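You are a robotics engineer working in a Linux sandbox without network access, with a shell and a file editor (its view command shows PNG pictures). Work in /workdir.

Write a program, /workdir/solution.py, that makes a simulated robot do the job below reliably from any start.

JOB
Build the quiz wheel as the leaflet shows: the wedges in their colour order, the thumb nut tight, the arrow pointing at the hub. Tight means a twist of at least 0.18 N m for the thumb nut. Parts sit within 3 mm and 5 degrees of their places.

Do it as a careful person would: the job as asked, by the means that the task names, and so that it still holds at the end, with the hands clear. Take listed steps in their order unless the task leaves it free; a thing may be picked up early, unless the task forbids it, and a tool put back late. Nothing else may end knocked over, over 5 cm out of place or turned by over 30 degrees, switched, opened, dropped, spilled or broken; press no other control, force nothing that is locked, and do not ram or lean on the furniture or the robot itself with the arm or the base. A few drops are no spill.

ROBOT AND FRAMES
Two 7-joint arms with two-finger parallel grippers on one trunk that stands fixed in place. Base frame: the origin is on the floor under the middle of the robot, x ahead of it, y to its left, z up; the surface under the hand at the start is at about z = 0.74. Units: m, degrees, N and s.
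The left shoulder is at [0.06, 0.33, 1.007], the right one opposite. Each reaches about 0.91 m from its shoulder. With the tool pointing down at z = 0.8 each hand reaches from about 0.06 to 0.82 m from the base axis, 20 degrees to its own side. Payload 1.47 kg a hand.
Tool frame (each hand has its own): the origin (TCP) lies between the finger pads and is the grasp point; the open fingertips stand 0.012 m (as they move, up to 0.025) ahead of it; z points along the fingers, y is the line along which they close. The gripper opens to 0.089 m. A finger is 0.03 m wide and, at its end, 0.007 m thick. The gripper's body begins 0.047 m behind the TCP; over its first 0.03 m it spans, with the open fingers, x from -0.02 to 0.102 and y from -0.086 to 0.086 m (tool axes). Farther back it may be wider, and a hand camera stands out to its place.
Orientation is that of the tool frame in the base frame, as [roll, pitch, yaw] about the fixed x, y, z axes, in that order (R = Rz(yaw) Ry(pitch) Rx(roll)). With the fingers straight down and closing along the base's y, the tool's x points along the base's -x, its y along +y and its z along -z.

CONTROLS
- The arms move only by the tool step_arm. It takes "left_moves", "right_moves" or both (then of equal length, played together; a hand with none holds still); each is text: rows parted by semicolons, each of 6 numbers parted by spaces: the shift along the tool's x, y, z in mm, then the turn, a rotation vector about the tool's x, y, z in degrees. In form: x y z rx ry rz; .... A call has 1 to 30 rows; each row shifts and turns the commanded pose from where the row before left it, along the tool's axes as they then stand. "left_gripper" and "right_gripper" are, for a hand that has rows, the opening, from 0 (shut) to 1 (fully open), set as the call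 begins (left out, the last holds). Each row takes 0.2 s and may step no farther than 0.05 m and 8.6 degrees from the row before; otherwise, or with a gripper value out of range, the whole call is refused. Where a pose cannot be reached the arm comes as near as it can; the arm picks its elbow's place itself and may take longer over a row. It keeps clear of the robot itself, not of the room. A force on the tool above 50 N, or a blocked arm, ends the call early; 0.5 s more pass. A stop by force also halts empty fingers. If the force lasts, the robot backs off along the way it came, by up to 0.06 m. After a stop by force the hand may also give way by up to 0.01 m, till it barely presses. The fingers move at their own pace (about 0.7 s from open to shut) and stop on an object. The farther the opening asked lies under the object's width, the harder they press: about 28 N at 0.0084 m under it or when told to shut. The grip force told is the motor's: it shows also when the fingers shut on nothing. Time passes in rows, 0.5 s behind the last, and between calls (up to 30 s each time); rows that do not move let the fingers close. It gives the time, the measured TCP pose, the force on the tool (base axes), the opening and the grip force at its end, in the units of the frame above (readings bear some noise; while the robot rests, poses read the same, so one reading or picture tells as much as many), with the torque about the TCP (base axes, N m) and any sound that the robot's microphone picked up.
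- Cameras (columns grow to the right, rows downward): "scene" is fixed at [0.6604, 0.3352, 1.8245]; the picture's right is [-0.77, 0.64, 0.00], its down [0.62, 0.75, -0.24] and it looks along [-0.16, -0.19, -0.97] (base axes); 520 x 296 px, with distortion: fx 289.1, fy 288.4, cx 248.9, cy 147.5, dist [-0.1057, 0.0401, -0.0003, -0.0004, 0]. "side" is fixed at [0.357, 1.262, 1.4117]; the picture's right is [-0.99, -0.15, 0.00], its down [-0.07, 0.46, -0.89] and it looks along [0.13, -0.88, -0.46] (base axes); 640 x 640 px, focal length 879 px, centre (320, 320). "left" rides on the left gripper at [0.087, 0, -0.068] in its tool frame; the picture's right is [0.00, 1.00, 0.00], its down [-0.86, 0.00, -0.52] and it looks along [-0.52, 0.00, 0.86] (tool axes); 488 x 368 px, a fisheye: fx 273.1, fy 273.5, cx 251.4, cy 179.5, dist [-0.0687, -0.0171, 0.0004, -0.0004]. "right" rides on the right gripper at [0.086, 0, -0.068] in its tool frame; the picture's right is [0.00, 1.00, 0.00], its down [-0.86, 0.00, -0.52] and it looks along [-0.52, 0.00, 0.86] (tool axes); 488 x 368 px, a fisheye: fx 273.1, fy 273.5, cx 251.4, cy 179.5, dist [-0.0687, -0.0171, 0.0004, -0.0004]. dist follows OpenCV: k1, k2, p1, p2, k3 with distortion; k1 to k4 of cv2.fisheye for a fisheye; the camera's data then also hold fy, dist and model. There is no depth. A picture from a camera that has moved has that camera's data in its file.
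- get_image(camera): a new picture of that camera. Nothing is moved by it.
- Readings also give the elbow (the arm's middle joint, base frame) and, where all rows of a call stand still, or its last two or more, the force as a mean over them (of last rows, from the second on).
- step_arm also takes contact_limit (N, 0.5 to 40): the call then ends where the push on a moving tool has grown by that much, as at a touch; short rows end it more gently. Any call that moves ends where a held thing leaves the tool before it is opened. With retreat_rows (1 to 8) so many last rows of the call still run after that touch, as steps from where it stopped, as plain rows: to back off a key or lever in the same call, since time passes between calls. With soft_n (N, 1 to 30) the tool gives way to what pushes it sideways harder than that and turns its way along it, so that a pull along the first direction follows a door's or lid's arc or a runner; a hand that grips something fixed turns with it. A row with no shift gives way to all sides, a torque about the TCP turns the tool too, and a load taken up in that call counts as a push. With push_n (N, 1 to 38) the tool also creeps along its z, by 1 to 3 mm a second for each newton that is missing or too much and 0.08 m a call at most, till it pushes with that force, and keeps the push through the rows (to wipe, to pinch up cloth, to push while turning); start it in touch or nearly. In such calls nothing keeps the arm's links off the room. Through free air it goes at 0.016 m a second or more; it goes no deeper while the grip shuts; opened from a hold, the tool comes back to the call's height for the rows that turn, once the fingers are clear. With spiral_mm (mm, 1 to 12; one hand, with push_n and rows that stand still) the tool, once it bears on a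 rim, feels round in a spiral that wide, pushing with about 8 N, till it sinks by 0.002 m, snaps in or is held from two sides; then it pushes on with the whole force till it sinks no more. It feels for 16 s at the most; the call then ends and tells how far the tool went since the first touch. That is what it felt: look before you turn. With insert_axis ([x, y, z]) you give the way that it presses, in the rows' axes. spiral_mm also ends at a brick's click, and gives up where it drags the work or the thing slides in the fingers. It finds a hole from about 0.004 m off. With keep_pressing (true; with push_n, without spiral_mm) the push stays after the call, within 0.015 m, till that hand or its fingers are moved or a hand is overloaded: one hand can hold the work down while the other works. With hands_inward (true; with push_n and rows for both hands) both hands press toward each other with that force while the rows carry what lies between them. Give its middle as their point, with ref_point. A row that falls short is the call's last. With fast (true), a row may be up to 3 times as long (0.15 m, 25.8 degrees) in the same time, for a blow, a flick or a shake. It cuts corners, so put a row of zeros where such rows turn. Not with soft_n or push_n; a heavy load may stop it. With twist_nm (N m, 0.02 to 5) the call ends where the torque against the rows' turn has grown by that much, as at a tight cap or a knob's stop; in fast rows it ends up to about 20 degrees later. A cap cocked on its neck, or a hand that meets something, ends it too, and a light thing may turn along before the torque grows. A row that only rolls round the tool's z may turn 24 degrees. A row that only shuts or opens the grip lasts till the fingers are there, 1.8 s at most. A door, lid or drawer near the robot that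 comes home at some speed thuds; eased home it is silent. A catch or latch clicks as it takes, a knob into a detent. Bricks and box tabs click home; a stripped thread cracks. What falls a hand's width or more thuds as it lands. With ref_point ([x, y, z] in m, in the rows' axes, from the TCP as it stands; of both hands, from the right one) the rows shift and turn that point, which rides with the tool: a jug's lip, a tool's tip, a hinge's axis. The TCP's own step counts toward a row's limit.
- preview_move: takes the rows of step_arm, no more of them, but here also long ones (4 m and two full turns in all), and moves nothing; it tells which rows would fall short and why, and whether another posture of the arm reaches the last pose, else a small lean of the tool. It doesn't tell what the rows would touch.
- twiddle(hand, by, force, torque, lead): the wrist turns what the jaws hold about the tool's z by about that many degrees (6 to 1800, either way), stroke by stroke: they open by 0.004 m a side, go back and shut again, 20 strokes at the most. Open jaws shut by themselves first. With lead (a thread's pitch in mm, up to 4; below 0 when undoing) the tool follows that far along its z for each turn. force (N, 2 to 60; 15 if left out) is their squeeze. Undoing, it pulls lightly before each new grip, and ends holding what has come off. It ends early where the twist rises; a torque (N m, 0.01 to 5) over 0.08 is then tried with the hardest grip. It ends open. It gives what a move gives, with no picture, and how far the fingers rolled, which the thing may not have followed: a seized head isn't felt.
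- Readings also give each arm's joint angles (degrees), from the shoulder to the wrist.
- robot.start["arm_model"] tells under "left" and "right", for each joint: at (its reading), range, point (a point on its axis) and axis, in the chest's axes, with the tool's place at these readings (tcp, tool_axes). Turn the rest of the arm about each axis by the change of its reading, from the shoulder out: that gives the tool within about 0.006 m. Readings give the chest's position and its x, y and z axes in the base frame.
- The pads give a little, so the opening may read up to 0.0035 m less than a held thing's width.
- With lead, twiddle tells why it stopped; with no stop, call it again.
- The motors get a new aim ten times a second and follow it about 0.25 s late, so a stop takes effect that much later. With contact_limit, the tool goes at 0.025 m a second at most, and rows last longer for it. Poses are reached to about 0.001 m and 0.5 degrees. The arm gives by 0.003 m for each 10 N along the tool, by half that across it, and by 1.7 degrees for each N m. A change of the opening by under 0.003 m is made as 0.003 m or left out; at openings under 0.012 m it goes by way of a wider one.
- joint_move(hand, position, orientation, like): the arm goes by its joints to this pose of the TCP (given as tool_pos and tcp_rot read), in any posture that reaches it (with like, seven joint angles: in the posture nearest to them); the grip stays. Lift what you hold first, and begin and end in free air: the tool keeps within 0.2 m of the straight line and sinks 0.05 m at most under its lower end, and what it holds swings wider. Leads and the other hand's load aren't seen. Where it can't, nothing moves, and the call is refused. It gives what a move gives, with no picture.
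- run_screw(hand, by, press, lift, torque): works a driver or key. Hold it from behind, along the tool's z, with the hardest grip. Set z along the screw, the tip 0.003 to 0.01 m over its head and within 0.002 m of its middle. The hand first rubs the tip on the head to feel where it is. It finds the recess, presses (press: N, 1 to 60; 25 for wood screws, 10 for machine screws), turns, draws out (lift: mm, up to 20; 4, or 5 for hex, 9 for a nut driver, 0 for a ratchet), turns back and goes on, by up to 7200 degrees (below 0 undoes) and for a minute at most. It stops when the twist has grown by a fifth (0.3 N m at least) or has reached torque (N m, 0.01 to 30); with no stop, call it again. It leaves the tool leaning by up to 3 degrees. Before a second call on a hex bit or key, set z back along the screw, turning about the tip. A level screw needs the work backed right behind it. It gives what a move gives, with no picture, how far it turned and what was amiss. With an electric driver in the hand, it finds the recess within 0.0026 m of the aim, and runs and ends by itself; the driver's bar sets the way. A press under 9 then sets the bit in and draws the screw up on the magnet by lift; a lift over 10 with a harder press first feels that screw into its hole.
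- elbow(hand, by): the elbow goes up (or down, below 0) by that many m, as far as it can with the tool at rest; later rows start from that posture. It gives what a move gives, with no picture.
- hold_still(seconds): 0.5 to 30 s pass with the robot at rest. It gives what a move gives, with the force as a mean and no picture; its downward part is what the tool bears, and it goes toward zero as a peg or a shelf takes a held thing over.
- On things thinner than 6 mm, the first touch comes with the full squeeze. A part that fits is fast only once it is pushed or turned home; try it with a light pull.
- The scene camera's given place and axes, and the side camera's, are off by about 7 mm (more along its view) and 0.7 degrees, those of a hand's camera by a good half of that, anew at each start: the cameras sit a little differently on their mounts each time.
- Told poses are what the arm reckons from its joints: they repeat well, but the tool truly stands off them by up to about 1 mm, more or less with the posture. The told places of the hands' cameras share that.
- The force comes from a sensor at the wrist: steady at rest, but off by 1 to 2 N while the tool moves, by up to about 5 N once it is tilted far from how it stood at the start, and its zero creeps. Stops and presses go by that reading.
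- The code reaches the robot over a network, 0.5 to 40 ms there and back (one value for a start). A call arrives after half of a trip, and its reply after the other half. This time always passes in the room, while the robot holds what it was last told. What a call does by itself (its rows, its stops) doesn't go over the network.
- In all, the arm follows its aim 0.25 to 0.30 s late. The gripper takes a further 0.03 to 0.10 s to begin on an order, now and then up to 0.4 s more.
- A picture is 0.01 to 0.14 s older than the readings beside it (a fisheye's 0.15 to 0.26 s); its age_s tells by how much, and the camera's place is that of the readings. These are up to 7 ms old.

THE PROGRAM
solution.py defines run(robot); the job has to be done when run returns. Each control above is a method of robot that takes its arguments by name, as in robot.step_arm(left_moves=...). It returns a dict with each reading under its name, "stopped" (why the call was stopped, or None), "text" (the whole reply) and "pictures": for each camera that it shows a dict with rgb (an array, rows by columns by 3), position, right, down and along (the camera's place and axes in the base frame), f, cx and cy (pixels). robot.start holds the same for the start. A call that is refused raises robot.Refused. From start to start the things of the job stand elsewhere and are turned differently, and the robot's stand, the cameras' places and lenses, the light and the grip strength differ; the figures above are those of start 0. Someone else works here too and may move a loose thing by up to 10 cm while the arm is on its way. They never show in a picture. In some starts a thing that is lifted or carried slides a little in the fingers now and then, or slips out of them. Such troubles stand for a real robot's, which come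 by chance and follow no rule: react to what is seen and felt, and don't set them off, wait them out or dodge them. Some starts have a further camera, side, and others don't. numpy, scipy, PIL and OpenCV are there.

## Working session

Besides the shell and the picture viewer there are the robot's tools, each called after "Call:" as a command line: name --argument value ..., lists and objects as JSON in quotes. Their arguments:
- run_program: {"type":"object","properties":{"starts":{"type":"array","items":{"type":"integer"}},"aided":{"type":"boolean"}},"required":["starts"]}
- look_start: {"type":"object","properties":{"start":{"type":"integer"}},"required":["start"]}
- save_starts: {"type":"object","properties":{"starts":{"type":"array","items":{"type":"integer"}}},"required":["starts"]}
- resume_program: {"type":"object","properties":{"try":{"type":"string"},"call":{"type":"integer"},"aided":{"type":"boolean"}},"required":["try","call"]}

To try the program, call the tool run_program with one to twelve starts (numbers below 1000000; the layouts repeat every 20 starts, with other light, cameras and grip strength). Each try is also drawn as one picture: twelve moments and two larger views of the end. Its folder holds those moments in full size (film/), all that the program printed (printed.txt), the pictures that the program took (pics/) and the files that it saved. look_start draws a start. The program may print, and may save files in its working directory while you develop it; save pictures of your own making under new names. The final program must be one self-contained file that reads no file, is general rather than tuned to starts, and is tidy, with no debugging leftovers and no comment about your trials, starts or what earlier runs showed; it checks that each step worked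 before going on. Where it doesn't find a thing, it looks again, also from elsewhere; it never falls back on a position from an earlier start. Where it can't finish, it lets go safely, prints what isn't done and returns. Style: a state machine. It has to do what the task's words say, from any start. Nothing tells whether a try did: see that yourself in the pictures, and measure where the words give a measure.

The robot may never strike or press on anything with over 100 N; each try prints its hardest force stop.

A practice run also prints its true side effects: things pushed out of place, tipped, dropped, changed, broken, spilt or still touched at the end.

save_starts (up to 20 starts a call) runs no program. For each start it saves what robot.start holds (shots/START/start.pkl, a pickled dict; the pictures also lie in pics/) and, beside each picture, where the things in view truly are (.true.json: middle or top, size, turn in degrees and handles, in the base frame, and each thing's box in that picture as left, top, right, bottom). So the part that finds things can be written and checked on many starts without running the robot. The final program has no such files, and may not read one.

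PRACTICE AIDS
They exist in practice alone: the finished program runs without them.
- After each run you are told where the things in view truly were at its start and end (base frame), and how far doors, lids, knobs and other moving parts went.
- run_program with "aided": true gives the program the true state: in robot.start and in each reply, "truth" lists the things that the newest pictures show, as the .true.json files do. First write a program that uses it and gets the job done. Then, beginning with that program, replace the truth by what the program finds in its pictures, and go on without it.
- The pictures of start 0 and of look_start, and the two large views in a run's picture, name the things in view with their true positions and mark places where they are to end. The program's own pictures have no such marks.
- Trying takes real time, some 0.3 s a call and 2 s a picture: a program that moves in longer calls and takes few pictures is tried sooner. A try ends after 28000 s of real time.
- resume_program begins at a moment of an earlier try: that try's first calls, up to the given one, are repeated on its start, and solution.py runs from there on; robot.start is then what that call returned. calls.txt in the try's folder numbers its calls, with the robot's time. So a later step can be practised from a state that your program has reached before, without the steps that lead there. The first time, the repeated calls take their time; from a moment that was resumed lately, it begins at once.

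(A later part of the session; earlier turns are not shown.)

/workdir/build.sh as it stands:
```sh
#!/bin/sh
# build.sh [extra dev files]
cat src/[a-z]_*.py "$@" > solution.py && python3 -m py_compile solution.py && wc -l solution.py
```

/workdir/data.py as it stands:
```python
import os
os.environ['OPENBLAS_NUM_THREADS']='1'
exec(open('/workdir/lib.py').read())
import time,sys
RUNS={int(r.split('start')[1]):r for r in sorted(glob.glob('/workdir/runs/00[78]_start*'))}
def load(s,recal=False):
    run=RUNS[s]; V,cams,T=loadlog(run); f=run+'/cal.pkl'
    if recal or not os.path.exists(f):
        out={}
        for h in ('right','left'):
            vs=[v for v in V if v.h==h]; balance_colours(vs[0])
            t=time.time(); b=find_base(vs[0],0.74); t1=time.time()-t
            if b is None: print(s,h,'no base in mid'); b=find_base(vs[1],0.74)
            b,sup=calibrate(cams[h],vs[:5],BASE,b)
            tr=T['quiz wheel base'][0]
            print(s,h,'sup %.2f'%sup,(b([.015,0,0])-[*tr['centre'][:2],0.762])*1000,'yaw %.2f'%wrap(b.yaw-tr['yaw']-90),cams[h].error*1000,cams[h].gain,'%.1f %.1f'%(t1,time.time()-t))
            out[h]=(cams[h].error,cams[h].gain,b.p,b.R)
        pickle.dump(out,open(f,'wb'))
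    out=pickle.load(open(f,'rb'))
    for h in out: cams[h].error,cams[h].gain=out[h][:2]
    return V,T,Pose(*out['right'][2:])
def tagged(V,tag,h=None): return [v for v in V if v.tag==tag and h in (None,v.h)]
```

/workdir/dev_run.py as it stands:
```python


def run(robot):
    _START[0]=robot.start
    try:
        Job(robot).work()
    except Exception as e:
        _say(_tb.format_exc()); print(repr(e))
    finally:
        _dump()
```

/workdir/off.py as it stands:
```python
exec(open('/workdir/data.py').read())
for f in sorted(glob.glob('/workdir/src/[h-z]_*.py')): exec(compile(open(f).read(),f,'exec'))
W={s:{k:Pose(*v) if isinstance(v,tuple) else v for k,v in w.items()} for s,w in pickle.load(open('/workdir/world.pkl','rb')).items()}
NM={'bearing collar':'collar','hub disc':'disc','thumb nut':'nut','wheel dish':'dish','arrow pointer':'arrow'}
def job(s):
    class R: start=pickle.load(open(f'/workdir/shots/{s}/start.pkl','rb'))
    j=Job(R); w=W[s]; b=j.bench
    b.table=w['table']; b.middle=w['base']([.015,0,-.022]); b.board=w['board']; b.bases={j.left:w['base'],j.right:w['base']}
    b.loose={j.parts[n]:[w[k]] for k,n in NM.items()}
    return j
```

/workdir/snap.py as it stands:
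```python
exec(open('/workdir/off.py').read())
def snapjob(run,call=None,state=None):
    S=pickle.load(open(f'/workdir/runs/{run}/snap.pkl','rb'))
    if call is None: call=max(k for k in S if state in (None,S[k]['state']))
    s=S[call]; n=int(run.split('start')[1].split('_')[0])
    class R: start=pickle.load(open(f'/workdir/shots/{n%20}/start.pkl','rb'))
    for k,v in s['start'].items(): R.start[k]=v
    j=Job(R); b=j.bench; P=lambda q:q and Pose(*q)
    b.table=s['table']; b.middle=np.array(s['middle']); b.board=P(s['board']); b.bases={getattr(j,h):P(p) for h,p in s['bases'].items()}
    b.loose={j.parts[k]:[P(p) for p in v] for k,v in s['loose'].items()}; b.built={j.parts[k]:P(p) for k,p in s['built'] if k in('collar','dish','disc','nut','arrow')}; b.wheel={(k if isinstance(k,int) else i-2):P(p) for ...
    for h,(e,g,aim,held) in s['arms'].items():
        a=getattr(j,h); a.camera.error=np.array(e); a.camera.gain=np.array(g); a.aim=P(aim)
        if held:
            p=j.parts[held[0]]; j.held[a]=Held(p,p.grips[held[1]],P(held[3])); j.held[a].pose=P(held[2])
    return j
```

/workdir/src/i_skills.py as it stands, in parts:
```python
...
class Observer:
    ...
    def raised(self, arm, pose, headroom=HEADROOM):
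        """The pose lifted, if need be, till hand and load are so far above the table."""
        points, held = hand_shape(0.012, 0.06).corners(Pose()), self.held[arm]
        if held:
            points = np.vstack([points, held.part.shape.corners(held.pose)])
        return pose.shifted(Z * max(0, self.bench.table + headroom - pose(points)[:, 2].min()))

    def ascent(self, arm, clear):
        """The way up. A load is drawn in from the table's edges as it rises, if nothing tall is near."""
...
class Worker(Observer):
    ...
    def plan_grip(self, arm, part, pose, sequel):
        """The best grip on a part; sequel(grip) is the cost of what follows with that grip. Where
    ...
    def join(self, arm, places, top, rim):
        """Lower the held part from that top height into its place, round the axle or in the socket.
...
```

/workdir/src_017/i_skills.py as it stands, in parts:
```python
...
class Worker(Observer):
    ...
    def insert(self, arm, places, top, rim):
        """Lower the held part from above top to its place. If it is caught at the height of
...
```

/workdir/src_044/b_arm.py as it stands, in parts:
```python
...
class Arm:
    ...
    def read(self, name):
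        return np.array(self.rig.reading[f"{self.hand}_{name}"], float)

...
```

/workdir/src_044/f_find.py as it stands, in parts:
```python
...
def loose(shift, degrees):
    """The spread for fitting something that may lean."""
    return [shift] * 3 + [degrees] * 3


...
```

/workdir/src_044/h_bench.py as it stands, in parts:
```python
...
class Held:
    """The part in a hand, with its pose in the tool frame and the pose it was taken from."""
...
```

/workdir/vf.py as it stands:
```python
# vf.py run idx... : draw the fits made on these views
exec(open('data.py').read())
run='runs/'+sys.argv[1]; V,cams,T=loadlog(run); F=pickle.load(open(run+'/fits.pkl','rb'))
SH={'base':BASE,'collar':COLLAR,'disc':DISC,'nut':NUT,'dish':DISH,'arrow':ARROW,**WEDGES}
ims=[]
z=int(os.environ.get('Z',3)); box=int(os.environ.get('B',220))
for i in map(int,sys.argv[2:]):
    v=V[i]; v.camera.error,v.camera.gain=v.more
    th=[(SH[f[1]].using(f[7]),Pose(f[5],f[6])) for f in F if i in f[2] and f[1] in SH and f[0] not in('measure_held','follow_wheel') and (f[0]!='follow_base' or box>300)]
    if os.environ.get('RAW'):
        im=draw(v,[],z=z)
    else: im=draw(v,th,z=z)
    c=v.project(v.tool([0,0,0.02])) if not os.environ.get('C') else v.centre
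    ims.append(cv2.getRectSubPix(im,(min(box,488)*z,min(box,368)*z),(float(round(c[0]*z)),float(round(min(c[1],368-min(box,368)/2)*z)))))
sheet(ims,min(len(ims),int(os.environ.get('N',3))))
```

```bash
cd /workdir && cat > t70.py <<'E'
exec(open('snap.py').read())
import time
for run in sorted(glob.glob('runs/044_*')):
    run=run[5:]; out=[]
    try: j=snapjob(run,state='COLLAR')
    except Exception as e: print(run,e); continue
    b=j.bench
    for name,part in j.parts.items():
        for pose in list(b.loose.get(part,[]))[:2 if part.is_wedge else 1]:
            arm=j.left if pose.p[1]>0 else j.right
            try: g=j.plan_grip(arm,part,pose,lambda g:0)
            except Setback: out.append(name[:3]+':-'); continue
            k=b.loose[part].index(pose); b.loose[part].remove(pose)
            j.held[arm]=Held(part,g,pose); arm.aim=pose@g.tool
            t=time.process_time(); clear=j.raised(arm,arm.aim); w=j.ascent(arm,clear); t=time.process_time()-t
            need=np.linalg.norm(np.clip(clear.p,b.middle-[.01,.35,0],b.middle+[1,.35,1])-clear.p)
            if need>0.02: out.append('%s:%s%.0f'%(name[:3],'' if len(w)==2 else 'X',need*100)+('(%.1fs)'%t if t>0.8 else ''))
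            j.held[arm]=None; b.loose[part].insert(k,pose)
    print(run,' '.join(out))
E
timeout 550 python3 t70.py
```

```text
044_start320 nut:7 gre:13 gre:10 red:11 red:10
044_start323 dis:- nut:5 arr:9 gre:5 gre:11 red:5 red:13
044_start324 col:3 dis:11 nut:8 arr:12 gre:5 gre:11 red:13 red:5
044_start326 col:- dis:7 nut:7 arr:16 gre:10 gre:6 red:10 red:5
044_start327 col:14 dis:13 nut:11 arr:10 gre:8 gre:15 red:4 red:9
044_start329 col:11 nut:X16 arr:16 gre:12 gre:11 red:16
044_start330 col:5 nut:6 arr:12 gre:11 gre:6 red:14 red:6
044_start331 col:11 dis:7 nut:X7 arr:9 gre:6 gre:12 red:10 red:5
044_start333 col:6 dis:7 nut:5 gre:9 gre:8 red:8 red:9
044_start334 dis:- nut:X16 arr:13 gre:17 gre:10 red:10 red:11
044_start336 dis:12 nut:8 arr:10 gre:16 gre:7 red:15 red:7
044_start338 dis:13 nut:16 arr:17 gre:12 gre:14 red:10 red:5 yel:3 blu:2
```

```bash
cd /workdir && awk 'length>115{print FILENAME": "FNR": "length}' src/*.py; ./build.sh dev_hook.py dev_run.py && rm -rf src_046 && cp -r src src_046
```

```text
2138 solution.py
```

Call:
run_program --starts '[340,341,342,345,348,349,352,354,355,356,358,359]' --aided true

```text
start 340: the program ran to its end; ended at 1205 s after 615 calls; force stops 0; side effects: none; picture: runs/046_start340/film.png
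truly, at the start (base frame, m): quiz wheel base middle [0.564, 0.043, 0.782], turned -88.0 degrees; bearing collar middle [0.557, -0.099, 0.758], turned -115.0 degrees; wheel dish middle [0.62, -0.241, 0.767], turned 89.0 degrees; blue wedge middle [0.657, 0.338, 0.761], turned -92.0 degrees; yellow wedge middle [0.685, 0.195, 0.761], turned 22.0 degrees; red wedge middle [0.461, 0.238, 0.761], turned -98.0 degrees; green wedge middle [0.461, 0.338, 0.761], turned -84.0 degrees; blue wedge middle [0.559, 0.338, 0.761], turned -99.0 degrees; yellow wedge middle [0.559, 0.238, 0.761], turned -93.0 degrees; red wedge middle [0.606, 0.499, 0.76], turned -64.0 degrees; green wedge middle [0.453, 0.481, 0.761], turned 46.0 degrees; hub disc middle [0.621, -0.087, 0.756], turned -79.0 degrees; arrow pointer middle [0.431, -0.375, 0.755], turned -56.0 degrees; thumb nut middle [0.483, -0.321, 0.76], turned -40.0 degrees; wedge board middle [0.56, 0.338, 0.744], turned -90.0 degrees; wheel parts board middle [0.58, -0.24, 0.758], turned -91.0 degrees
truly, at the end (base frame, m): quiz wheel base middle [0.564, 0.043, 0.782], turned -88.0 degrees; bearing collar middle [0.549, 0.043, 0.768], turned -73.0 degrees; wheel dish middle [0.548, 0.042, 0.789], turned 110.0 degrees; blue wedge middle [0.491, 0.042, 0.792], turned 91.0 degrees; yellow wedge middle [0.589, 0.002, 0.792], turned -134.0 degrees; red wedge middle [0.549, -0.014, 0.792], turned -179.0 degrees; green wedge middle [0.508, 0.002, 0.792], turned 136.0 degrees; blue wedge middle [0.605, 0.043, 0.792], turned -89.0 degrees; yellow wedge middle [0.508, 0.082, 0.792], turned 46.0 degrees; red wedge middle [0.548, 0.1, 0.792], turned 1.0 degrees; green wedge middle [0.588, 0.084, 0.792], turned -44.0 degrees;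 hub disc middle [0.549, 0.043, 0.81], turned 49.0 degrees; arrow pointer middle [0.653, 0.046, 0.781], turned -88.0 degrees; thumb nut middle [0.549, 0.042, 0.822], turned -59.0 degrees; wedge board middle [0.56, 0.338, 0.744], turned -90.0 degrees; wheel parts board middle [0.58, -0.24, 0.758], turned -91.0 degrees
Setback while trying to stand the arrow in its socket: the arrow has shifted in the fingers.
The wheel is built.

start 341: the program ran to its end; ended at 1166 s after 601 calls; force stops 0; side effects: none; picture: runs/046_start341/film.png
truly, at the start (base frame, m): quiz wheel base middle [0.458, 0.106, 0.782], turned -90.0 degrees; bearing collar middle [0.454, -0.03, 0.754], turned 118.0 degrees; wheel dish middle [0.488, -0.186, 0.767], turned 95.0 degrees; blue wedge middle [0.6, 0.402, 0.761], turned 28.0 degrees; yellow wedge middle [0.584, 0.269, 0.761], turned -17.0 degrees; red wedge middle [0.313, 0.294, 0.761], turned -10.0 degrees; green wedge middle [0.362, 0.388, 0.761], turned -84.0 degrees; blue wedge middle [0.46, 0.388, 0.761], turned -99.0 degrees; yellow wedge middle [0.427, 0.28, 0.761], turned 164.0 degrees; red wedge middle [0.506, 0.574, 0.757], turned 142.0 degrees; green wedge middle [0.314, 0.564, 0.753], turned -62.0 degrees; hub disc middle [0.347, -0.048, 0.756], turned 154.0 degrees; arrow pointer middle [0.312, -0.348, 0.753], turned -42.0 degrees; thumb nut middle [0.34, -0.196, 0.76], turned -110.0 degrees; wedge board middle [0.46, 0.388, 0.744], turned -90.0 degrees; wheel parts board middle [0.448, -0.19, 0.758], turned -85.0 degrees
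truly, at the end (base frame, m): quiz wheel base middle [0.458, 0.106, 0.782], turned -90.0 degrees; bearing collar middle [0.443, 0.106, 0.768], turned -114.0 degrees; wheel dish middle [0.443, 0.106, 0.789], turned 134.0 degrees; blue wedge middle [0.499, 0.1, 0.792], turned -95.0 degrees; yellow wedge middle [0.406, 0.15, 0.792], turned 40.0 degrees; red wedge middle [0.448, 0.163, 0.792], turned -4.0 degrees; green wedge middle [0.487, 0.143, 0.792], turned -49.0 degrees; blue wedge middle [0.385, 0.112, 0.792], turned 84.0 degrees; yellow wedge middle [0.478, 0.061, 0.792], turned -142.0 degrees; red wedge middle [0.436, 0.049, 0.792], turned 173.0 degrees; green wedge middle [0.397, 0.069, 0.792], turned 128.0 degrees; hub disc middle [0.443, 0.106, 0.81], turned 174.0 degrees; arrow pointer middle [0.547, 0.106, 0.781], turned -90.0 degrees; thumb nut middle [0.443, 0.106, 0.822], turned -136.0 degrees; wedge board middle [0.46, 0.388, 0.744], turned -90.0 degrees; wheel parts board middle [0.448, -0.19, 0.758], turned -85.0 degrees
The wheel is built.

start 342: the program ran to its end; ended at 1221 s after 618 calls; force stops 0; side effects: none; picture: runs/046_start342/film.png
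truly, at the start (base frame, m): quiz wheel base middle [0.529, -0.085, 0.782], turned -94.0 degrees; bearing collar middle [0.538, -0.241, 0.758], turned 85.0 degrees; wheel dish middle [0.543, -0.38, 0.767], turned 94.0 degrees; blue wedge middle [0.606, 0.178, 0.761], turned -93.0 degrees; yellow wedge middle [0.604, 0.078, 0.761], turned -92.0 degrees; red wedge middle [0.368, 0.085, 0.761], turned 91.0 degrees; green wedge middle [0.41, 0.182, 0.761], turned -85.0 degrees; blue wedge middle [0.508, 0.18, 0.761], turned -100.0 degrees; yellow wedge middle [0.506, 0.08, 0.761], turned -94.0 degrees; red wedge middle [0.511, 0.316, 0.761], turned 169.0 degrees; green wedge middle [0.4, 0.359, 0.753], turned -63.0 degrees; hub disc middle [0.383, -0.352, 0.756], turned 94.0 degrees; arrow pointer middle [0.406, -0.231, 0.749], turned 94.0 degrees; thumb nut middle [0.388, -0.422, 0.76], turned 94.0 degrees; wedge board middle [0.508, 0.18, 0.744], turned -91.0 degrees; wheel parts board middle [0.504, -0.383, 0.758], turned -86.0 degrees
truly, at the end (base frame, m): quiz wheel base middle [0.46, -0.098, 0.782], turned -93.0 degrees; bearing collar middle [0.445, -0.097, 0.768], turned 165.0 degrees; wheel dish middle [0.444, -0.097, 0.789], turned 128.0 degrees; blue wedge middle [0.501, -0.105, 0.792], turned -95.0 degrees; yellow wedge middle [0.478, -0.143, 0.792], turned -141.0 degrees; red wedge middle [0.436, -0.153, 0.792], turned 174.0 degrees; green wedge middle [0.49, -0.061, 0.792], turned -52.0 degrees; blue wedge middle [0.388, -0.088, 0.792], turned 82.0 degrees; yellow wedge middle [0.409, -0.05, 0.792], turned 37.0 degrees; red wedge middle [0.452, -0.039, 0.792], turned -7.0 degrees; green wedge middle [0.398, -0.13, 0.792], turned 127.0 degrees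; hub disc middle [0.445, -0.096, 0.81], turned 53.0 degrees; arrow pointer middle [0.548, -0.102, 0.781], turned -93.0 degrees; thumb nut middle [0.445, -0.097, 0.822], turned 108.0 degrees; wheel parts board middle [0.503, -0.383, 0.758], turned -86.0 degrees; wedge board middle [0.508, 0.18, 0.744], turned -91.0 degrees
Setback while trying to find the base and the parts: the views of the base do not agree.
Setback while trying to stand the arrow in its socket: the arrow had to be moved before it can be gripped well.
The wheel is built.

start 345: the program ran to its end; ended at 1199 s after 600 calls; force stops 0; side effects: none; picture: runs/046_start345/film.png
truly, at the start (base frame, m): quiz wheel base middle [0.477, -0.014, 0.782], turned -95.0 degrees; bearing collar middle [0.304, -0.186, 0.754], turned 162.0 degrees; wheel dish middle [0.503, -0.284, 0.767], turned 92.0 degrees; blue wedge middle [0.591, 0.281, 0.761], turned 60.0 degrees; yellow wedge middle [0.543, 0.183, 0.761], turned -92.0 degrees; red wedge middle [0.331, 0.151, 0.761], turned 22.0 degrees; green wedge middle [0.349, 0.287, 0.761], turned -85.0 degrees; blue wedge middle [0.472, 0.285, 0.761], turned 64.0 degrees; yellow wedge middle [0.445, 0.185, 0.761], turned -94.0 degrees; red wedge middle [0.468, 0.422, 0.761], turned 53.0 degrees; green wedge middle [0.321, 0.446, 0.76], turned -60.0 degrees; hub disc middle [0.344, -0.248, 0.756], turned 92.0 degrees; arrow pointer middle [0.282, -0.382, 0.746], turned -124.0 degrees; thumb nut middle [0.317, -0.323, 0.76], turned 90.0 degrees; wheel parts board middle [0.463, -0.285, 0.758], turned -88.0 degrees; wedge board middle [0.448, 0.285, 0.744], turned -91.0 degrees
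truly, at the end (base frame, m): quiz wheel base middle [0.476, -0.014, 0.782], turned -95.0 degrees; bearing collar middle [0.461, -0.012, 0.768], turned 176.0 degrees; wheel dish middle [0.461, -0.013, 0.789], turned 127.0 degrees; blue wedge middle [0.517, -0.022, 0.792], turned -99.0 degrees; yellow wedge middle [0.426, 0.034, 0.792], turned 38.0 degrees; red wedge middle [0.451, -0.069, 0.792], turned 171.0 degrees; green wedge middle [0.507, 0.022, 0.792], turned -52.0 degrees; blue wedge middle [0.404, -0.004, 0.792], turned 82.0 degrees; yellow wedge middle [0.494, -0.059, 0.792], turned -144.0 degrees; red wedge middle [0.469, 0.044, 0.792], turned -7.0 degrees; green wedge middle [0.414, -0.046, 0.792], turned 126.0 degrees; hub disc middle [0.462, -0.012, 0.81], turned 45.0 degrees; arrow pointer middle [0.564, -0.022, 0.781], turned -95.0 degrees; thumb nut middle [0.461, -0.013, 0.822], turned 103.0 degrees; wedge board middle [0.448, 0.285, 0.744], turned -91.0 degrees; wheel parts board middle [0.463, -0.285, 0.758], turned -88.0 degrees
The wheel is built.

start 348: the program ran to its end; ended at 1333 s after 689 calls; force stops 0; side effects: none; picture: runs/046_start348/film.png
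truly, at the start (base frame, m): quiz wheel base middle [0.587, 0.067, 0.782], turned -87.0 degrees; bearing collar middle [0.569, -0.096, 0.758], turned 134.0 degrees; wheel dish middle [0.65, -0.242, 0.767], turned 90.0 degrees; blue wedge middle [0.707, 0.338, 0.761], turned -92.0 degrees; yellow wedge middle [0.707, 0.238, 0.761], turned -91.0 degrees; red wedge middle [0.456, 0.221, 0.76], turned 168.0 degrees; green wedge middle [0.512, 0.338, 0.761], turned -84.0 degrees; blue wedge middle [0.61, 0.338, 0.761], turned -99.0 degrees; yellow wedge middle [0.609, 0.238, 0.761], turned -93.0 degrees; red wedge middle [0.648, 0.463, 0.761], turned -138.0 degrees; green wedge middle [0.487, 0.531, 0.753], turned 164.0 degrees; hub disc middle [0.492, -0.202, 0.756], turned 90.0 degrees; arrow pointer middle [0.491, -0.081, 0.753], turned -58.0 degrees; thumb nut middle [0.492, -0.272, 0.76], turned 90.0 degrees; wedge board middle [0.61, 0.338, 0.744], turned -90.0 degrees; wheel parts board middle [0.61, -0.242, 0.758], turned -90.0 degrees
truly, at the end (base frame, m): quiz wheel base middle [0.587, 0.067, 0.782], turned -87.0 degrees; bearing collar middle [0.572, 0.066, 0.768], turned -162.0 degrees; wheel dish middle [0.572, 0.066, 0.789], turned 106.0 degrees; blue wedge middle [0.515, 0.07, 0.792], turned 87.0 degrees; yellow wedge middle [0.534, 0.109, 0.792], turned 42.0 degrees; red wedge middle [0.575, 0.123, 0.792], turned -3.0 degrees; green wedge middle [0.615, 0.105, 0.792], turned -48.0 degrees; blue wedge middle [0.628, 0.064, 0.792], turned -92.0 degrees; yellow wedge middle [0.61, 0.023, 0.792], turned -138.0 degrees; red wedge middle [0.569, 0.009, 0.792], turned 178.0 degrees; green wedge middle [0.529, 0.028, 0.792], turned 131.0 degrees;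 hub disc middle [0.572, 0.066, 0.81], turned 154.0 degrees; arrow pointer middle [0.676, 0.071, 0.781], turned -87.0 degrees; thumb nut middle [0.572, 0.066, 0.822], turned 132.0 degrees; wedge board middle [0.61, 0.338, 0.744], turned -90.0 degrees; wheel parts board middle [0.61, -0.242, 0.758], turned -90.0 degrees
Setback while trying to lay the wedges in their colour order: the yellow wedge does not go into the dish.
Setback while trying to lay the wedges in their colour order: something is in the fingers' way at the yellow wedge.
Setback while trying to lay the wedges in their colour order: the blue wedge slipped out of the fingers.
The wheel is built.

start 349: the program ran to its end; ended at 1062 s after 546 calls; force stops 0; side effects: none; picture: runs/046_start349/film.png
truly, at the start (base frame, m): quiz wheel base middle [0.497, -0.066, 0.782], turned -93.0 degrees; bearing collar middle [0.418, -0.213, 0.758], turned 128.0 degrees; wheel dish middle [0.548, -0.349, 0.767], turned 92.0 degrees; blue wedge middle [0.622, 0.233, 0.761], turned -94.0 degrees; yellow wedge middle [0.618, 0.133, 0.761], turned -93.0 degrees; red wedge middle [0.375, 0.099, 0.761], turned -77.0 degrees; green wedge middle [0.426, 0.241, 0.761], turned -87.0 degrees; blue wedge middle [0.524, 0.237, 0.761], turned -102.0 degrees; yellow wedge middle [0.52, 0.137, 0.761], turned -95.0 degrees; red wedge middle [0.529, 0.337, 0.761], turned -92.0 degrees; green wedge middle [0.403, 0.342, 0.761], turned 107.0 degrees; hub disc middle [0.391, -0.282, 0.756], turned 155.0 degrees; arrow pointer middle [0.392, -0.45, 0.791], turned -178.0 degrees; thumb nut middle [0.369, -0.384, 0.76], turned 178.0 degrees; wedge board middle [0.525, 0.237, 0.744], turned -92.0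 degrees; wheel parts board middle [0.508, -0.35, 0.758], turned -88.0 degrees
truly, at the end (base frame, m): quiz wheel base middle [0.496, -0.065, 0.782], turned -93.0 degrees; bearing collar middle [0.481, -0.065, 0.768], turned 165.0 degrees; wheel dish middle [0.481, -0.065, 0.789], turned 128.0 degrees; blue wedge middle [0.424, -0.057, 0.792], turned 83.0 degrees; yellow wedge middle [0.516, -0.11, 0.792], turned -141.0 degrees; red wedge middle [0.473, -0.121, 0.792], turned 173.0 degrees; green wedge middle [0.526, -0.029, 0.792], turned -51.0 degrees; blue wedge middle [0.537, -0.072, 0.792], turned -96.0 degrees; yellow wedge middle [0.446, -0.019, 0.792], turned 38.0 degrees; red wedge middle [0.488, -0.008, 0.792], turned -6.0 degrees; green wedge middle [0.435, -0.099, 0.792], turned 127.0 degrees; hub disc middle [0.482, -0.064, 0.81], turned -108.0 degrees; arrow pointer middle [0.585, -0.069, 0.782], turned -92.0 degrees; thumb nut middle [0.481, -0.065, 0.822], turned -161.0 degrees; wheel parts board middle [0.508, -0.35, 0.758], turned -88.0 degrees; wedge board middle [0.525, 0.237, 0.744], turned -92.0 degrees
The wheel is built.

start 352: the program ran to its end; ended at 1162 s after 580 calls; force stops 0; side effects: none; picture: runs/046_start352/film.png
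truly, at the start (base frame, m): quiz wheel base middle [0.376, -0.061, 0.782], turned -85.0 degrees; bearing collar middle [0.271, -0.217, 0.758], turned -139.0 degrees; wheel dish middle [0.453, -0.345, 0.767], turned 87.0 degrees; blue wedge middle [0.507, 0.238, 0.761], turned -92.0 degrees; yellow wedge middle [0.511, 0.12, 0.761], turned -23.0 degrees; red wedge middle [0.31, 0.118, 0.761], turned -9.0 degrees; green wedge middle [0.312, 0.238, 0.761], turned -84.0 degrees; blue wedge middle [0.41, 0.238, 0.761], turned -99.0 degrees; yellow wedge middle [0.409, 0.138, 0.761], turned -93.0 degrees; red wedge middle [0.434, 0.439, 0.753], turned 177.0 degrees; green wedge middle [0.288, 0.366, 0.761], turned -109.0 degrees; hub disc middle [0.298, -0.297, 0.756], turned 87.0 degrees; arrow pointer middle [0.253, -0.459, 0.753], turned -88.0 degrees; thumb nut middle [0.316, -0.396, 0.76], turned 167.0 degrees; wedge board middle [0.41, 0.238, 0.744], turned -90.0 degrees; quiz wheel leaflet middle [0.735, -0.051, 0.873], turned -92.0 degrees
truly, at the end (base frame, m): quiz wheel base middle [0.375, -0.06, 0.782], turned -86.0 degrees; bearing collar middle [0.36, -0.061, 0.768], turned -130.0 degrees; wheel dish middle [0.36, -0.061, 0.789], turned 132.0 degrees; blue wedge middle [0.302, -0.063, 0.792], turned 92.0 degrees; yellow wedge middle [0.402, -0.1, 0.792], turned -132.0 degrees; red wedge middle [0.357, -0.004, 0.792], turned 4.0 degrees; green wedge middle [0.32, -0.103, 0.792], turned 137.0 degrees; blue wedge middle [0.417, -0.058, 0.792], turned -87.0 degrees; yellow wedge middle [0.317, -0.022, 0.792], turned 48.0 degrees; red wedge middle [0.362, -0.118, 0.792], turned -178.0 degrees; green wedge middle [0.398, -0.018, 0.792], turned -41.0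 degrees; hub disc middle [0.361, -0.061, 0.81], turned 53.0 degrees; arrow pointer middle [0.464, -0.053, 0.782], turned -86.0 degrees; thumb nut middle [0.36, -0.061, 0.822], turned -155.0 degrees; wheel parts board middle [0.413, -0.343, 0.758], turned -93.0 degrees; wedge board middle [0.41, 0.238, 0.744], turned -90.0 degrees
Setback while trying to stand the arrow in its socket: the arrow has shifted in the fingers.
The wheel is built.

start 354: the program ran to its end; ended at 1095 s after 555 calls; force stops 0; side effects: none; picture: runs/046_start354/film.png
truly, at the start (base frame, m): quiz wheel base middle [0.51, 0.048, 0.782], turned -88.0 degrees; bearing collar middle [0.558, -0.086, 0.758], turned -170.0 degrees; wheel dish middle [0.541, -0.222, 0.767], turned 95.0 degrees; blue wedge middle [0.625, 0.34, 0.761], turned -90.0 degrees; yellow wedge middle [0.628, 0.24, 0.761], turned -89.0 degrees; red wedge middle [0.418, 0.203, 0.761], turned 83.0 degrees; green wedge middle [0.43, 0.335, 0.761], turned -83.0 degrees; blue wedge middle [0.528, 0.338, 0.761], turned -98.0 degrees; yellow wedge middle [0.53, 0.238, 0.761], turned -91.0 degrees; red wedge middle [0.553, 0.495, 0.76], turned -11.0 degrees; green wedge middle [0.388, 0.475, 0.761], turned -123.0 degrees; hub disc middle [0.38, -0.196, 0.756], turned 95.0 degrees; arrow pointer middle [0.393, -0.333, 0.791], turned -175.0 degrees; thumb nut middle [0.36, -0.276, 0.76], turned -145.0 degrees; wedge board middle [0.528, 0.337, 0.744], turned -88.0 degrees; wheel parts board middle [0.501, -0.225, 0.758], turned -85.0 degrees
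truly, at the end (base frame, m): quiz wheel base middle [0.509, 0.048, 0.782], turned -88.0 degrees; bearing collar middle [0.494, 0.048, 0.768], turned -118.0 degrees; wheel dish middle [0.494, 0.048, 0.789], turned 117.0 degrees; blue wedge middle [0.436, 0.043, 0.792], turned 94.0 degrees; yellow wedge middle [0.536, 0.01, 0.792], turned -132.0 degrees; red wedge middle [0.488, 0.105, 0.792], turned 4.0 degrees; green wedge middle [0.455, 0.004, 0.792], turned 138.0 degrees; blue wedge middle [0.55, 0.054, 0.792], turned -86.0 degrees; yellow wedge middle [0.45, 0.085, 0.792], turned 49.0 degrees; red wedge middle [0.497, -0.01, 0.792], turned -177.0 degrees; green wedge middle [0.53, 0.092, 0.792], turned -41.0 degrees; hub disc middle [0.494, 0.048, 0.81], turned 99.0 degrees; arrow pointer middle [0.598, 0.051, 0.781], turned -88.0 degrees; thumb nut middle [0.494, 0.048, 0.822], turned -116.0 degrees; wedge board middle [0.528, 0.337, 0.744], turned -88.0 degrees; wheel parts board middle [0.501, -0.225, 0.758], turned -85.0 degrees
The wheel is built.

start 355: the program ran to its end; ended at 1225 s after 629 calls; force stops 0; side effects: none; picture: runs/046_start355/film.png
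truly, at the start (base frame, m): quiz wheel base middle [0.562, 0.0, 0.782], turned -92.0 degrees; bearing collar middle [0.403, -0.175, 0.754], turned 156.0 degrees; wheel dish middle [0.6, -0.292, 0.767], turned 90.0 degrees; blue wedge middle [0.657, 0.288, 0.761], turned -92.0 degrees; yellow wedge middle [0.679, 0.158, 0.761], turned -139.0 degrees; red wedge middle [0.462, 0.188, 0.761], turned -98.0 degrees; green wedge middle [0.462, 0.288, 0.761], turned -84.0 degrees; blue wedge middle [0.56, 0.288, 0.761], turned -99.0 degrees; yellow wedge middle [0.559, 0.188, 0.761], turned -93.0 degrees; red wedge middle [0.579, 0.427, 0.761], turned 0.0 degrees; green wedge middle [0.465, 0.403, 0.761], turned -20.0 degrees; hub disc middle [0.442, -0.252, 0.756], turned 90.0 degrees; arrow pointer middle [0.526, -0.146, 0.752], turned -149.0 degrees; thumb nut middle [0.442, -0.322, 0.76], turned 90.0 degrees; wedge board middle [0.56, 0.288, 0.744], turned -90.0 degrees; wheel parts board middle [0.56, -0.292, 0.758], turned -90.0 degrees
truly, at the end (base frame, m): quiz wheel base middle [0.466, 0.024, 0.782], turned -93.0 degrees; bearing collar middle [0.451, 0.025, 0.768], turned 172.0 degrees; wheel dish middle [0.451, 0.025, 0.789], turned 130.0 degrees; blue wedge middle [0.393, 0.027, 0.792], turned 87.0 degrees; yellow wedge middle [0.488, -0.018, 0.792], turned -138.0 degrees; red wedge middle [0.447, -0.032, 0.792], turned 177.0 degrees; green wedge middle [0.407, -0.014, 0.792], turned 132.0 degrees; blue wedge middle [0.507, 0.024, 0.792], turned -93.0 degrees; yellow wedge middle [0.411, 0.067, 0.792], turned 43.0 degrees; red wedge middle [0.451, 0.083, 0.792], turned -2.0 degrees; green wedge middle [0.491, 0.065, 0.792], turned -47.0 degrees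; hub disc middle [0.451, 0.025, 0.81], turned 169.0 degrees; arrow pointer middle [0.555, 0.02, 0.781], turned -93.0 degrees; thumb nut middle [0.451, 0.025, 0.822], turned 79.0 degrees; wheel parts board middle [0.56, -0.292, 0.758], turned -90.0 degrees; wedge board middle [0.56, 0.288, 0.744], turned -90.0 degrees
Setback while trying to find the base and the parts: the views of the base do not agree.
The wheel is built.

start 356: the program ran to its end; ended at 1117 s after 562 calls; force stops 0; side effects: none; picture: runs/046_start356/film.png
truly, at the start (base frame, m): quiz wheel base middle [0.379, 0.08, 0.782], turned -94.0 degrees; bearing collar middle [0.423, -0.058, 0.758], turned 83.0 degrees; wheel dish middle [0.45, -0.192, 0.767], turned 90.0 degrees; blue wedge middle [0.507, 0.388, 0.761], turned -92.0 degrees; yellow wedge middle [0.526, 0.275, 0.761], turned 43.0 degrees; red wedge middle [0.312, 0.288, 0.761], turned -98.0 degrees; green wedge middle [0.312, 0.388, 0.761], turned -84.0 degrees; blue wedge middle [0.41, 0.388, 0.761], turned -99.0 degrees; yellow wedge middle [0.409, 0.288, 0.761], turned -93.0 degrees; red wedge middle [0.416, 0.591, 0.753], turned 18.0 degrees; green wedge middle [0.268, 0.563, 0.758], turned 2.0 degrees; hub disc middle [0.253, -0.142, 0.754], turned 77.0 degrees; arrow pointer middle [0.308, -0.335, 0.753], turned 158.0 degrees; thumb nut middle [0.292, -0.222, 0.76], turned 90.0 degrees; wedge board middle [0.41, 0.388, 0.744], turned -90.0 degrees; quiz wheel leaflet middle [0.731, 0.105, 0.873], turned -90.0 degrees
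truly, at the end (base frame, m): quiz wheel base middle [0.379, 0.08, 0.782], turned -94.0 degrees; bearing collar middle [0.363, 0.081, 0.768], turned 120.0 degrees; wheel dish middle [0.363, 0.081, 0.789], turned 127.0 degrees; blue wedge middle [0.306, 0.088, 0.792], turned 84.0 degrees; yellow wedge middle [0.399, 0.036, 0.792], turned -142.0 degrees; red wedge middle [0.357, 0.025, 0.792], turned 173.0 degrees; green wedge middle [0.318, 0.045, 0.792], turned 128.0 degrees; blue wedge middle [0.42, 0.075, 0.792], turned -96.0 degrees; yellow wedge middle [0.327, 0.126, 0.792], turned 39.0 degrees; red wedge middle [0.37, 0.138, 0.792], turned -5.0 degrees; green wedge middle [0.408, 0.118, 0.792], turned -50.0 degrees; hub disc middle [0.364, 0.081, 0.81], turned 94.0 degrees; arrow pointer middle [0.467, 0.074, 0.781], turned -94.0 degrees; thumb nut middle [0.364, 0.081, 0.822], turned 109.0 degrees; wedge board middle [0.41, 0.388, 0.744], turned -90.0 degrees; wheel parts board middle [0.41, -0.192, 0.758], turned -90.0 degrees
The wheel is built.

start 358: the program ran to its end; ended at 1166 s after 587 calls; force stops 0; side effects: none; picture: runs/046_start358/film.png
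truly, at the start (base frame, m): quiz wheel base middle [0.436, 0.04, 0.782], turned -90.0 degrees; bearing collar middle [0.492, -0.083, 0.754], turned -145.0 degrees; wheel dish middle [0.45, -0.242, 0.767], turned 90.0 degrees; blue wedge middle [0.507, 0.338, 0.761], turned -92.0 degrees; yellow wedge middle [0.53, 0.234, 0.761], turned -159.0 degrees; red wedge middle [0.316, 0.198, 0.761], turned 87.0 degrees; green wedge middle [0.311, 0.338, 0.761], turned -84.0 degrees; blue wedge middle [0.409, 0.338, 0.761], turned -99.0 degrees; yellow wedge middle [0.409, 0.238, 0.761], turned -93.0 degrees; red wedge middle [0.459, 0.44, 0.761], turned -80.0 degrees; green wedge middle [0.337, 0.495, 0.76], turned -44.0 degrees; hub disc middle [0.292, -0.202, 0.756], turned 90.0 degrees; arrow pointer middle [0.304, -0.41, 0.751], turned 170.0 degrees; thumb nut middle [0.27, -0.322, 0.76], turned 179.0 degrees; wedge board middle [0.41, 0.338, 0.744], turned -90.0 degrees; wheel parts board middle [0.41, -0.242, 0.758], turned -90.0 degrees
truly, at the end (base frame, m): quiz wheel base middle [0.435, 0.04, 0.782], turned -90.0 degrees; bearing collar middle [0.42, 0.04, 0.768], turned -2.0 degrees; wheel dish middle [0.419, 0.04, 0.789], turned 135.0 degrees; blue wedge middle [0.362, 0.04, 0.792], turned 91.0 degrees; yellow wedge middle [0.377, 0.08, 0.792], turned 46.0 degrees; red wedge middle [0.417, 0.098, 0.792], turned 1.0 degrees; green wedge middle [0.379, 0.0, 0.792], turned 136.0 degrees; blue wedge middle [0.476, 0.043, 0.792], turned -88.0 degrees; yellow wedge middle [0.46, 0.001, 0.792], turned -134.0 degrees; red wedge middle [0.42, -0.016, 0.792], turned -179.0 degrees; green wedge middle [0.458, 0.083, 0.792], turned -43.0 degrees; hub disc middle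 [0.419, 0.041, 0.81], turned 51.0 degrees; arrow pointer middle [0.524, 0.041, 0.781], turned -90.0 degrees; thumb nut middle [0.42, 0.04, 0.822], turned -112.0 degrees; wedge board middle [0.41, 0.338, 0.744], turned -90.0 degrees; wheel parts board middle [0.41, -0.242, 0.758], turned -90.0 degrees
The wheel is built.

start 359: the program ran to its end; ended at 1182 s after 598 calls; force stops 0; side effects: none; picture: runs/046_start359/film.png
truly, at the start (base frame, m): quiz wheel base middle [0.415, -0.052, 0.782], turned -90.0 degrees; bearing collar middle [0.26, -0.235, 0.758], turned -119.0 degrees; wheel dish middle [0.44, -0.317, 0.767], turned 95.0 degrees; blue wedge middle [0.527, 0.247, 0.761], turned 33.0 degrees; yellow wedge middle [0.534, 0.105, 0.761], turned 32.0 degrees; red wedge middle [0.272, 0.126, 0.761], turned 19.0 degrees; green wedge middle [0.311, 0.238, 0.761], turned -84.0 degrees; blue wedge middle [0.409, 0.238, 0.761], turned -99.0 degrees; yellow wedge middle [0.409, 0.138, 0.761], turned -93.0 degrees; red wedge middle [0.444, 0.374, 0.761], turned -109.0 degrees; green wedge middle [0.316, 0.392, 0.761], turned 80.0 degrees; hub disc middle [0.279, -0.291, 0.756], turned 95.0 degrees; arrow pointer middle [0.265, -0.474, 0.751], turned 137.0 degrees; thumb nut middle [0.285, -0.36, 0.76], turned 95.0 degrees; wedge board middle [0.41, 0.238, 0.744], turned -90.0 degrees; wheel parts board middle [0.4, -0.32, 0.758], turned -85.0 degrees
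truly, at the end (base frame, m): quiz wheel base middle [0.414, -0.052, 0.782], turned -90.0 degrees; bearing collar middle [0.399, -0.052, 0.768], turned -117.0 degrees; wheel dish middle [0.399, -0.052, 0.789], turned 136.0 degrees; blue wedge middle [0.456, -0.054, 0.792], turned -91.0 degrees; yellow wedge middle [0.438, -0.094, 0.792], turned -137.0 degrees; red wedge middle [0.396, -0.109, 0.792], turned 179.0 degrees; green wedge middle [0.441, -0.013, 0.792], turned -46.0 degrees; blue wedge middle [0.341, -0.05, 0.792], turned 88.0 degrees; yellow wedge middle [0.359, -0.01, 0.792], turned 43.0 degrees; red wedge middle [0.401, 0.005, 0.792], turned -1.0 degrees; green wedge middle [0.356, -0.091, 0.792], turned 133.0 degrees; hub disc middle [0.4, -0.052, 0.81], turned 52.0 degrees; arrow pointer middle [0.503, -0.052, 0.781], turned -90.0 degrees; thumb nut middle [0.399, -0.052, 0.822], turned 128.0 degrees; wheel parts board middle [0.4, -0.32, 0.758], turned -85.0 degrees; wedge board middle [0.41, 0.238, 0.744], turned -90.0 degrees
The wheel is built.
```

```bash
cd /workdir; grep -n "SETBACK WEDGES" -B16 runs/046_start348/trace.txt | cut -c1-200 | head -60; grep -c SHORT runs/046_*/trace.txt | grep -v ":0"
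```

```text
132-   look #40 left
133-  look_closely call 227 cpu 11.1 ('yellow wedge', '[698.1 239.  748.2] yaw -1.8 tilt 18.0')
134-  plan_grip call 227 cpu 0.9 ('placing', 'cost 0.2 lean 18 roll -42 open 27', 'twist -0', 'tips', array([ 0. ,  0. , 12.5]))
135-   look #41 left
136-   fit take yellow sup 0.56 n91 moved [ 0.5  2.  -0.1] [-0.2 -0.8  2.2]
137-   call 233 step_arm left {'contact_limit': 4} -> row 14 (left): touch [695.4 228.7 786.4] F [0.7, -0.5, 1.8] T [-0.01, 0.17, 0.05] w 0.0276 t 431.2
138-   shut 0.0132 [695.9 227.7 789.5] F [ 0.5 -0.9  5.4] T [-0.09  0.26  0.04]
139-  take call 234 cpu 0.1 ('yellow wedge', 0.0132, array([-0.5,  0. ,  0. ]))
140-   look #42 left
141-   fit measure_held yellow sup 0.76 n69 moved [ 0.6 -0.9 -0.8] [ 0.9 -0.4  6.6]
142-  measure_held call 239 cpu 0.1 (array([-1. ,  0.8,  0.8]), array([-0.3,  0.9, -6.6]), 0.0128)
143-   fit follow_base group2 sup 0.89 n205 moved [1.3 0.  0.1] [0.  0.  0.1]
144-   call 243 step_arm left {'contact_limit': 4} -> row 8 (left): touch [520.3 118.9 824.6] F [1.2, -0.5, 1.6] T [0.06, 0.18, -0.01] w 0.0128 t 448.0
145-   call 244 step_arm left {'contact_limit': 4} ->  [536.5 104.  824.7] F [1.2, -0.8, 0.6] T [0.08, 0.13, -0.01] w 0.0128 t 454.3
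146-   call 245 step_arm left {'contact_limit': 4} -> row 8 (left): touch [539.1 102.  824.1] F [0.4, 0.2, 0.4] T [0.07, 0.17, -0.02] w 0.0128 t 456.5
147-   call 246 step_arm left {'contact_limit': 4} -> row 9 (left): touch [538.9 102.5 817.5] F [0.8, -0.6, 0.8] T [0.1, 0.16, -0.02] w 0.0128 t 458.8
148:SETBACK WEDGES the yellow wedge does not go into the dish
--
238-   look #67 left
239-   look #68 left
240-   fit follow_base group2 sup 0.89 n266 moved [ 0.6 -0.9  0.1] [-0.   0.   0.1]
241-  follow_wheel call 400 cpu 0.3 {0: '-6.1/1.1', 1: '-5.2/0.2', 2: '-6.5/1.8', 3: '-6.6/1.7', 4: '-6.2/0.7', 5: '-3.4/-0.6'}
242-   fit wedges red sup 1.00 n137 moved [-0.   0.2  0.7] [-0.3 -0.1  0.2]
243-STATE WEDGES call 400 t 725.1
244-   look #69 left
245-   look #70 left
246-   look #71 left
247-   look #72 left
248-  look_closely call 419 cpu 5.6 ('yellow wedge', '[599.8 239.4 748.2] yaw -3.8 tilt 17.7')
249-  plan_grip call 419 cpu 0.1 ('placing', 'cost 0.0 lean 18 roll 7 open 27', 'twist 0', 'tips', array([ 0. ,  0. , 12.5]))
250-   look #73 left
251-   fit take yellow sup 0.58 n105 moved [ 0.2  0.8 -0.2] [-0.2 -0.1  0.4]
252-   call 425 step_arm left {'contact_limit': 4} -> row 14 (left): touch [596.2 228.1 787. ] F [1.2, -0.3, 0.5] T [0.01, 0.18, 0.04] w 0.0272 t 761.7
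253-  take SETBACK something is in the fingers' way at the yellow wedge
254:SETBACK WEDGES something is in the fingers' way at the yellow wedge
--
280-   look #81 left
281-   look #82 left
282-   fit follow_base group2 sup 0.90 n267 moved [0.2 0.5 0.1] [-0.   0.  -0.1]
283-  follow_wheel call 476 cpu 0.5 {0: '-6.9/1.2', 1: '-5.8/-0.2', 2: '-7.1/1.4', 3: '-7.3/1.5', 4: '-7.1/1.1', 5: '-4.9/1.1', 6: '-4.0/0.3'}
284-   fit wedges yellow sup 1.00 n158 moved [-0.2 -0.3  0. ] [-0.4  1.3 -0.2]
285-STATE WEDGES call 476 t 839.0
286-   look #83 left
287-   look #84 left
288-  look_closely call 485 cpu 3.6 ('blue wedge', '[600.9 339.6 747.6] yaw -8.6 tilt 0.3')
289-  plan_grip call 485 cpu 0.2 ('placing', 'cost 0.0 lean 0 roll -10 open 27', 'twist 0', 'tips', array([ 0. ,  0. , 12.5]))
290-   look #85 left
291-   fit take blue sup 1.00 n105 moved [-0.7  0.1 -0.7] [ 0.1  0.  -0. ]
292-   call 491 step_arm left {'contact_limit': 4} -> row 15 (left): touch [600.9 338.9 783.1] F [0.8, -0.2, 1.0] T [0.01, 0.15, -0.02] w 0.0272 t 863.1
293-   shut 0.0128 [600.9 339.1 783.5] F [0.8 0.3 1.7] T [0.08 0.12 0.  ]
294-  take call 492 cpu 0.1 ('blue wedge', 0.0128, array([-0.9,  0. ,  0. ]))
295-   call 493 step_arm left {} -> row 5 (left): the held thing left the tool [600.4 338.2 874.7] F [1.2, -0.3, 0.3] T [0.05, 0.18, -0.01] w 0.0 t 865.9
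296:SETBACK WEDGES the blue wedge slipped out of the fingers
runs/046_start340/trace.txt:4
runs/046_start341/trace.txt:4
runs/046_start342/trace.txt:4
runs/046_start345/trace.txt:4
runs/046_start348/trace.txt:4
runs/046_start349/trace.txt:4
runs/046_start352/trace.txt:3
runs/046_start354/trace.txt:4
runs/046_start355/trace.txt:3
runs/046_start356/trace.txt:4
runs/046_start358/trace.txt:4
runs/046_start359/trace.txt:3
```

```bash
cd /workdir && grep -c SHORT runs/044_*/trace.txt | tr '\n' ' '; echo; grep -h SHORT runs/046_start34[08]/trace.txt | cut -c1-330; grep -h "look_closely" runs/046_start348/trace.txt | grep yellow | cut -c1-120; cat t62.py
```

```text
runs/044_start320/trace.txt:4 runs/044_start323/trace.txt:4 runs/044_start324/trace.txt:4 runs/044_start326/trace.txt:3 runs/044_start327/trace.txt:4 runs/044_start329/trace.txt:5 runs/044_start330/trace.txt:4 runs/044_start331/trace.txt:4 runs/044_start333/trace.txt:4 runs/044_start334/trace.txt:4 runs/044_start336/trace.txt:4 runs/044_start338/trace.txt:4 
   SHORT call 91 right 2 from [549.2  42.6 832. ] yaw 37.3 tilt 179.8 goal [549.2  42.6 864.9] yaw 37.3 tilt 179.8 at [548.4  41.9 860. ] yaw 37.3 tilt 179.7 joints [28.8, 34.0, 10.8, 88.4, -6.9, 58.1, 4.1] F [-0.3, 0.3, 0.0] 
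   SHORT call 123 right 2 from [548.8  42.4 847.1] yaw 37.2 tilt 179.9 goal [548.8  42.4 864.8] yaw 37.2 tilt 179.9 at [548.8  42.4 859.5] yaw 37.2 tilt 180.0 joints [29.2, 34.3, 10.4, 87.9, -6.9, 58.4, 4.2] F [-0.3, 0.5, -0.4] 
   SHORT call 457 right 1 from [549.4  42.4 864.8] yaw 37.3 tilt 179.7 goal [549.4  42.4 864.8] yaw 37.3 tilt 179.7 at [548.6  41.5 860.3] yaw 37.3 tilt 179.8 joints [15.0, 37.0, 28.9, 87.8, -19.6, 60.1, 11.6] F [-0.1, 0.2, 0.6] 
   SHORT call 603 left 1 from [674.   46.  846.7] yaw 2.9 tilt 179.4 goal [674.   46.  846.7] yaw 2.9 tilt 179.4 at [672.2  47.2 835.4] yaw 2.9 tilt 179.0 joints [34.6, 51.4, -16.6, 63.8, 13.8, 67.6, 21.3] F [0.0, 0.4, 0.0] 
   SHORT call 98 right 2 from [572.1  67.8 832.1] yaw 37.8 tilt 179.9 goal [572.1  67.8 864.9] yaw 37.8 tilt 179.9 at [571.7  67.2 859.6] yaw 37.8 tilt 180.0 joints [28.8, 41.7, 13.0, 76.0, -9.7, 63.4, 5.2] F [0.3, 0.1, 0.2] 
   SHORT call 132 right 2 from [571.6  66.7 847.2] yaw 37.8 tilt 179.8 goal [571.6  66.7 864.9] yaw 37.8 tilt 179.8 at [571.7  67.  859.6] yaw 37.8 tilt 179.7 joints [29.5, 41.2, 12.0, 76.7, -8.9, 62.7, 4.8] F [0.3, -0.1, 0.3] 
   SHORT call 575 right 1 from [572.1  67.5 865. ] yaw 37.7 tilt 179.6 goal [572.1  67.5 865. ] yaw 37.7 tilt 179.6 at [571.5  66.9 859.5] yaw 37.7 tilt 179.8 joints [28.0, 41.5, 14.2, 76.6, -10.7, 62.9, 5.9] F [0.3, 0.2, 0.2] 
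   SHORT call 676 left 1 from [697.2  71.8 847.1] yaw 3.0 tilt 179.5 goal [697.2  71.8 847.1] yaw 3.0 tilt 179.5 at [696.3  72.3 836.6] yaw 3.1 tilt 179.7 joints [39.2, 56.5, -32.3, 59.7, 28.2, 70.4, 13.1] F [1.9, -0.2, 0.3] 
  look_closely call 227 cpu 11.1 ('yellow wedge', '[698.1 239.  748.2] yaw -1.8 tilt 18.0')
  look_closely call 419 cpu 5.6 ('yellow wedge', '[599.8 239.4 748.2] yaw -3.8 tilt 17.7')
   fit look_closely yellow sup 0.73 n412 moved [ 0.6  0.9 -0.9] [ 4.3 -3.1 -0.8]
  look_closely call 449 cpu 9.6 ('yellow wedge', '[601.3 238.5 748.3] yaw -2.5 tilt 6.8')
import pickle,sys,cv2,numpy as np
L=pickle.load(open(f'runs/{sys.argv[1]}/log.pkl','rb'))
ims=[]
for i in map(int,sys.argv[2:]):
    tag,h,r=L[i][:3]; im=np.ascontiguousarray(r['pictures'][h]['rgb'][:,40:448,::-1]); im=cv2.resize(im,None,fx=.8,fy=.8); cv2.putText(im,str(i%len(L)),(5,15),0,.5,(0,255,255),1); ims.append(im)
n=min(4,len(ims))
while len(ims)%n: ims.append(ims[0]*0)
cv2.imwrite('v/a.png',np.vstack([np.hstack(ims[i:i+n]) for i in range(0,len(ims),n)]))
print([x for x in r.get('truth') or [] if 'wedge' in x['name'] and x.get('tilt',0)>15])
```

```bash
cd /workdir && RAW=1 C=1 B=300 Z=2 N=3 python3 vf.py 046_start348 39 40 41 69 71 73
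```

```text
(no output)
```

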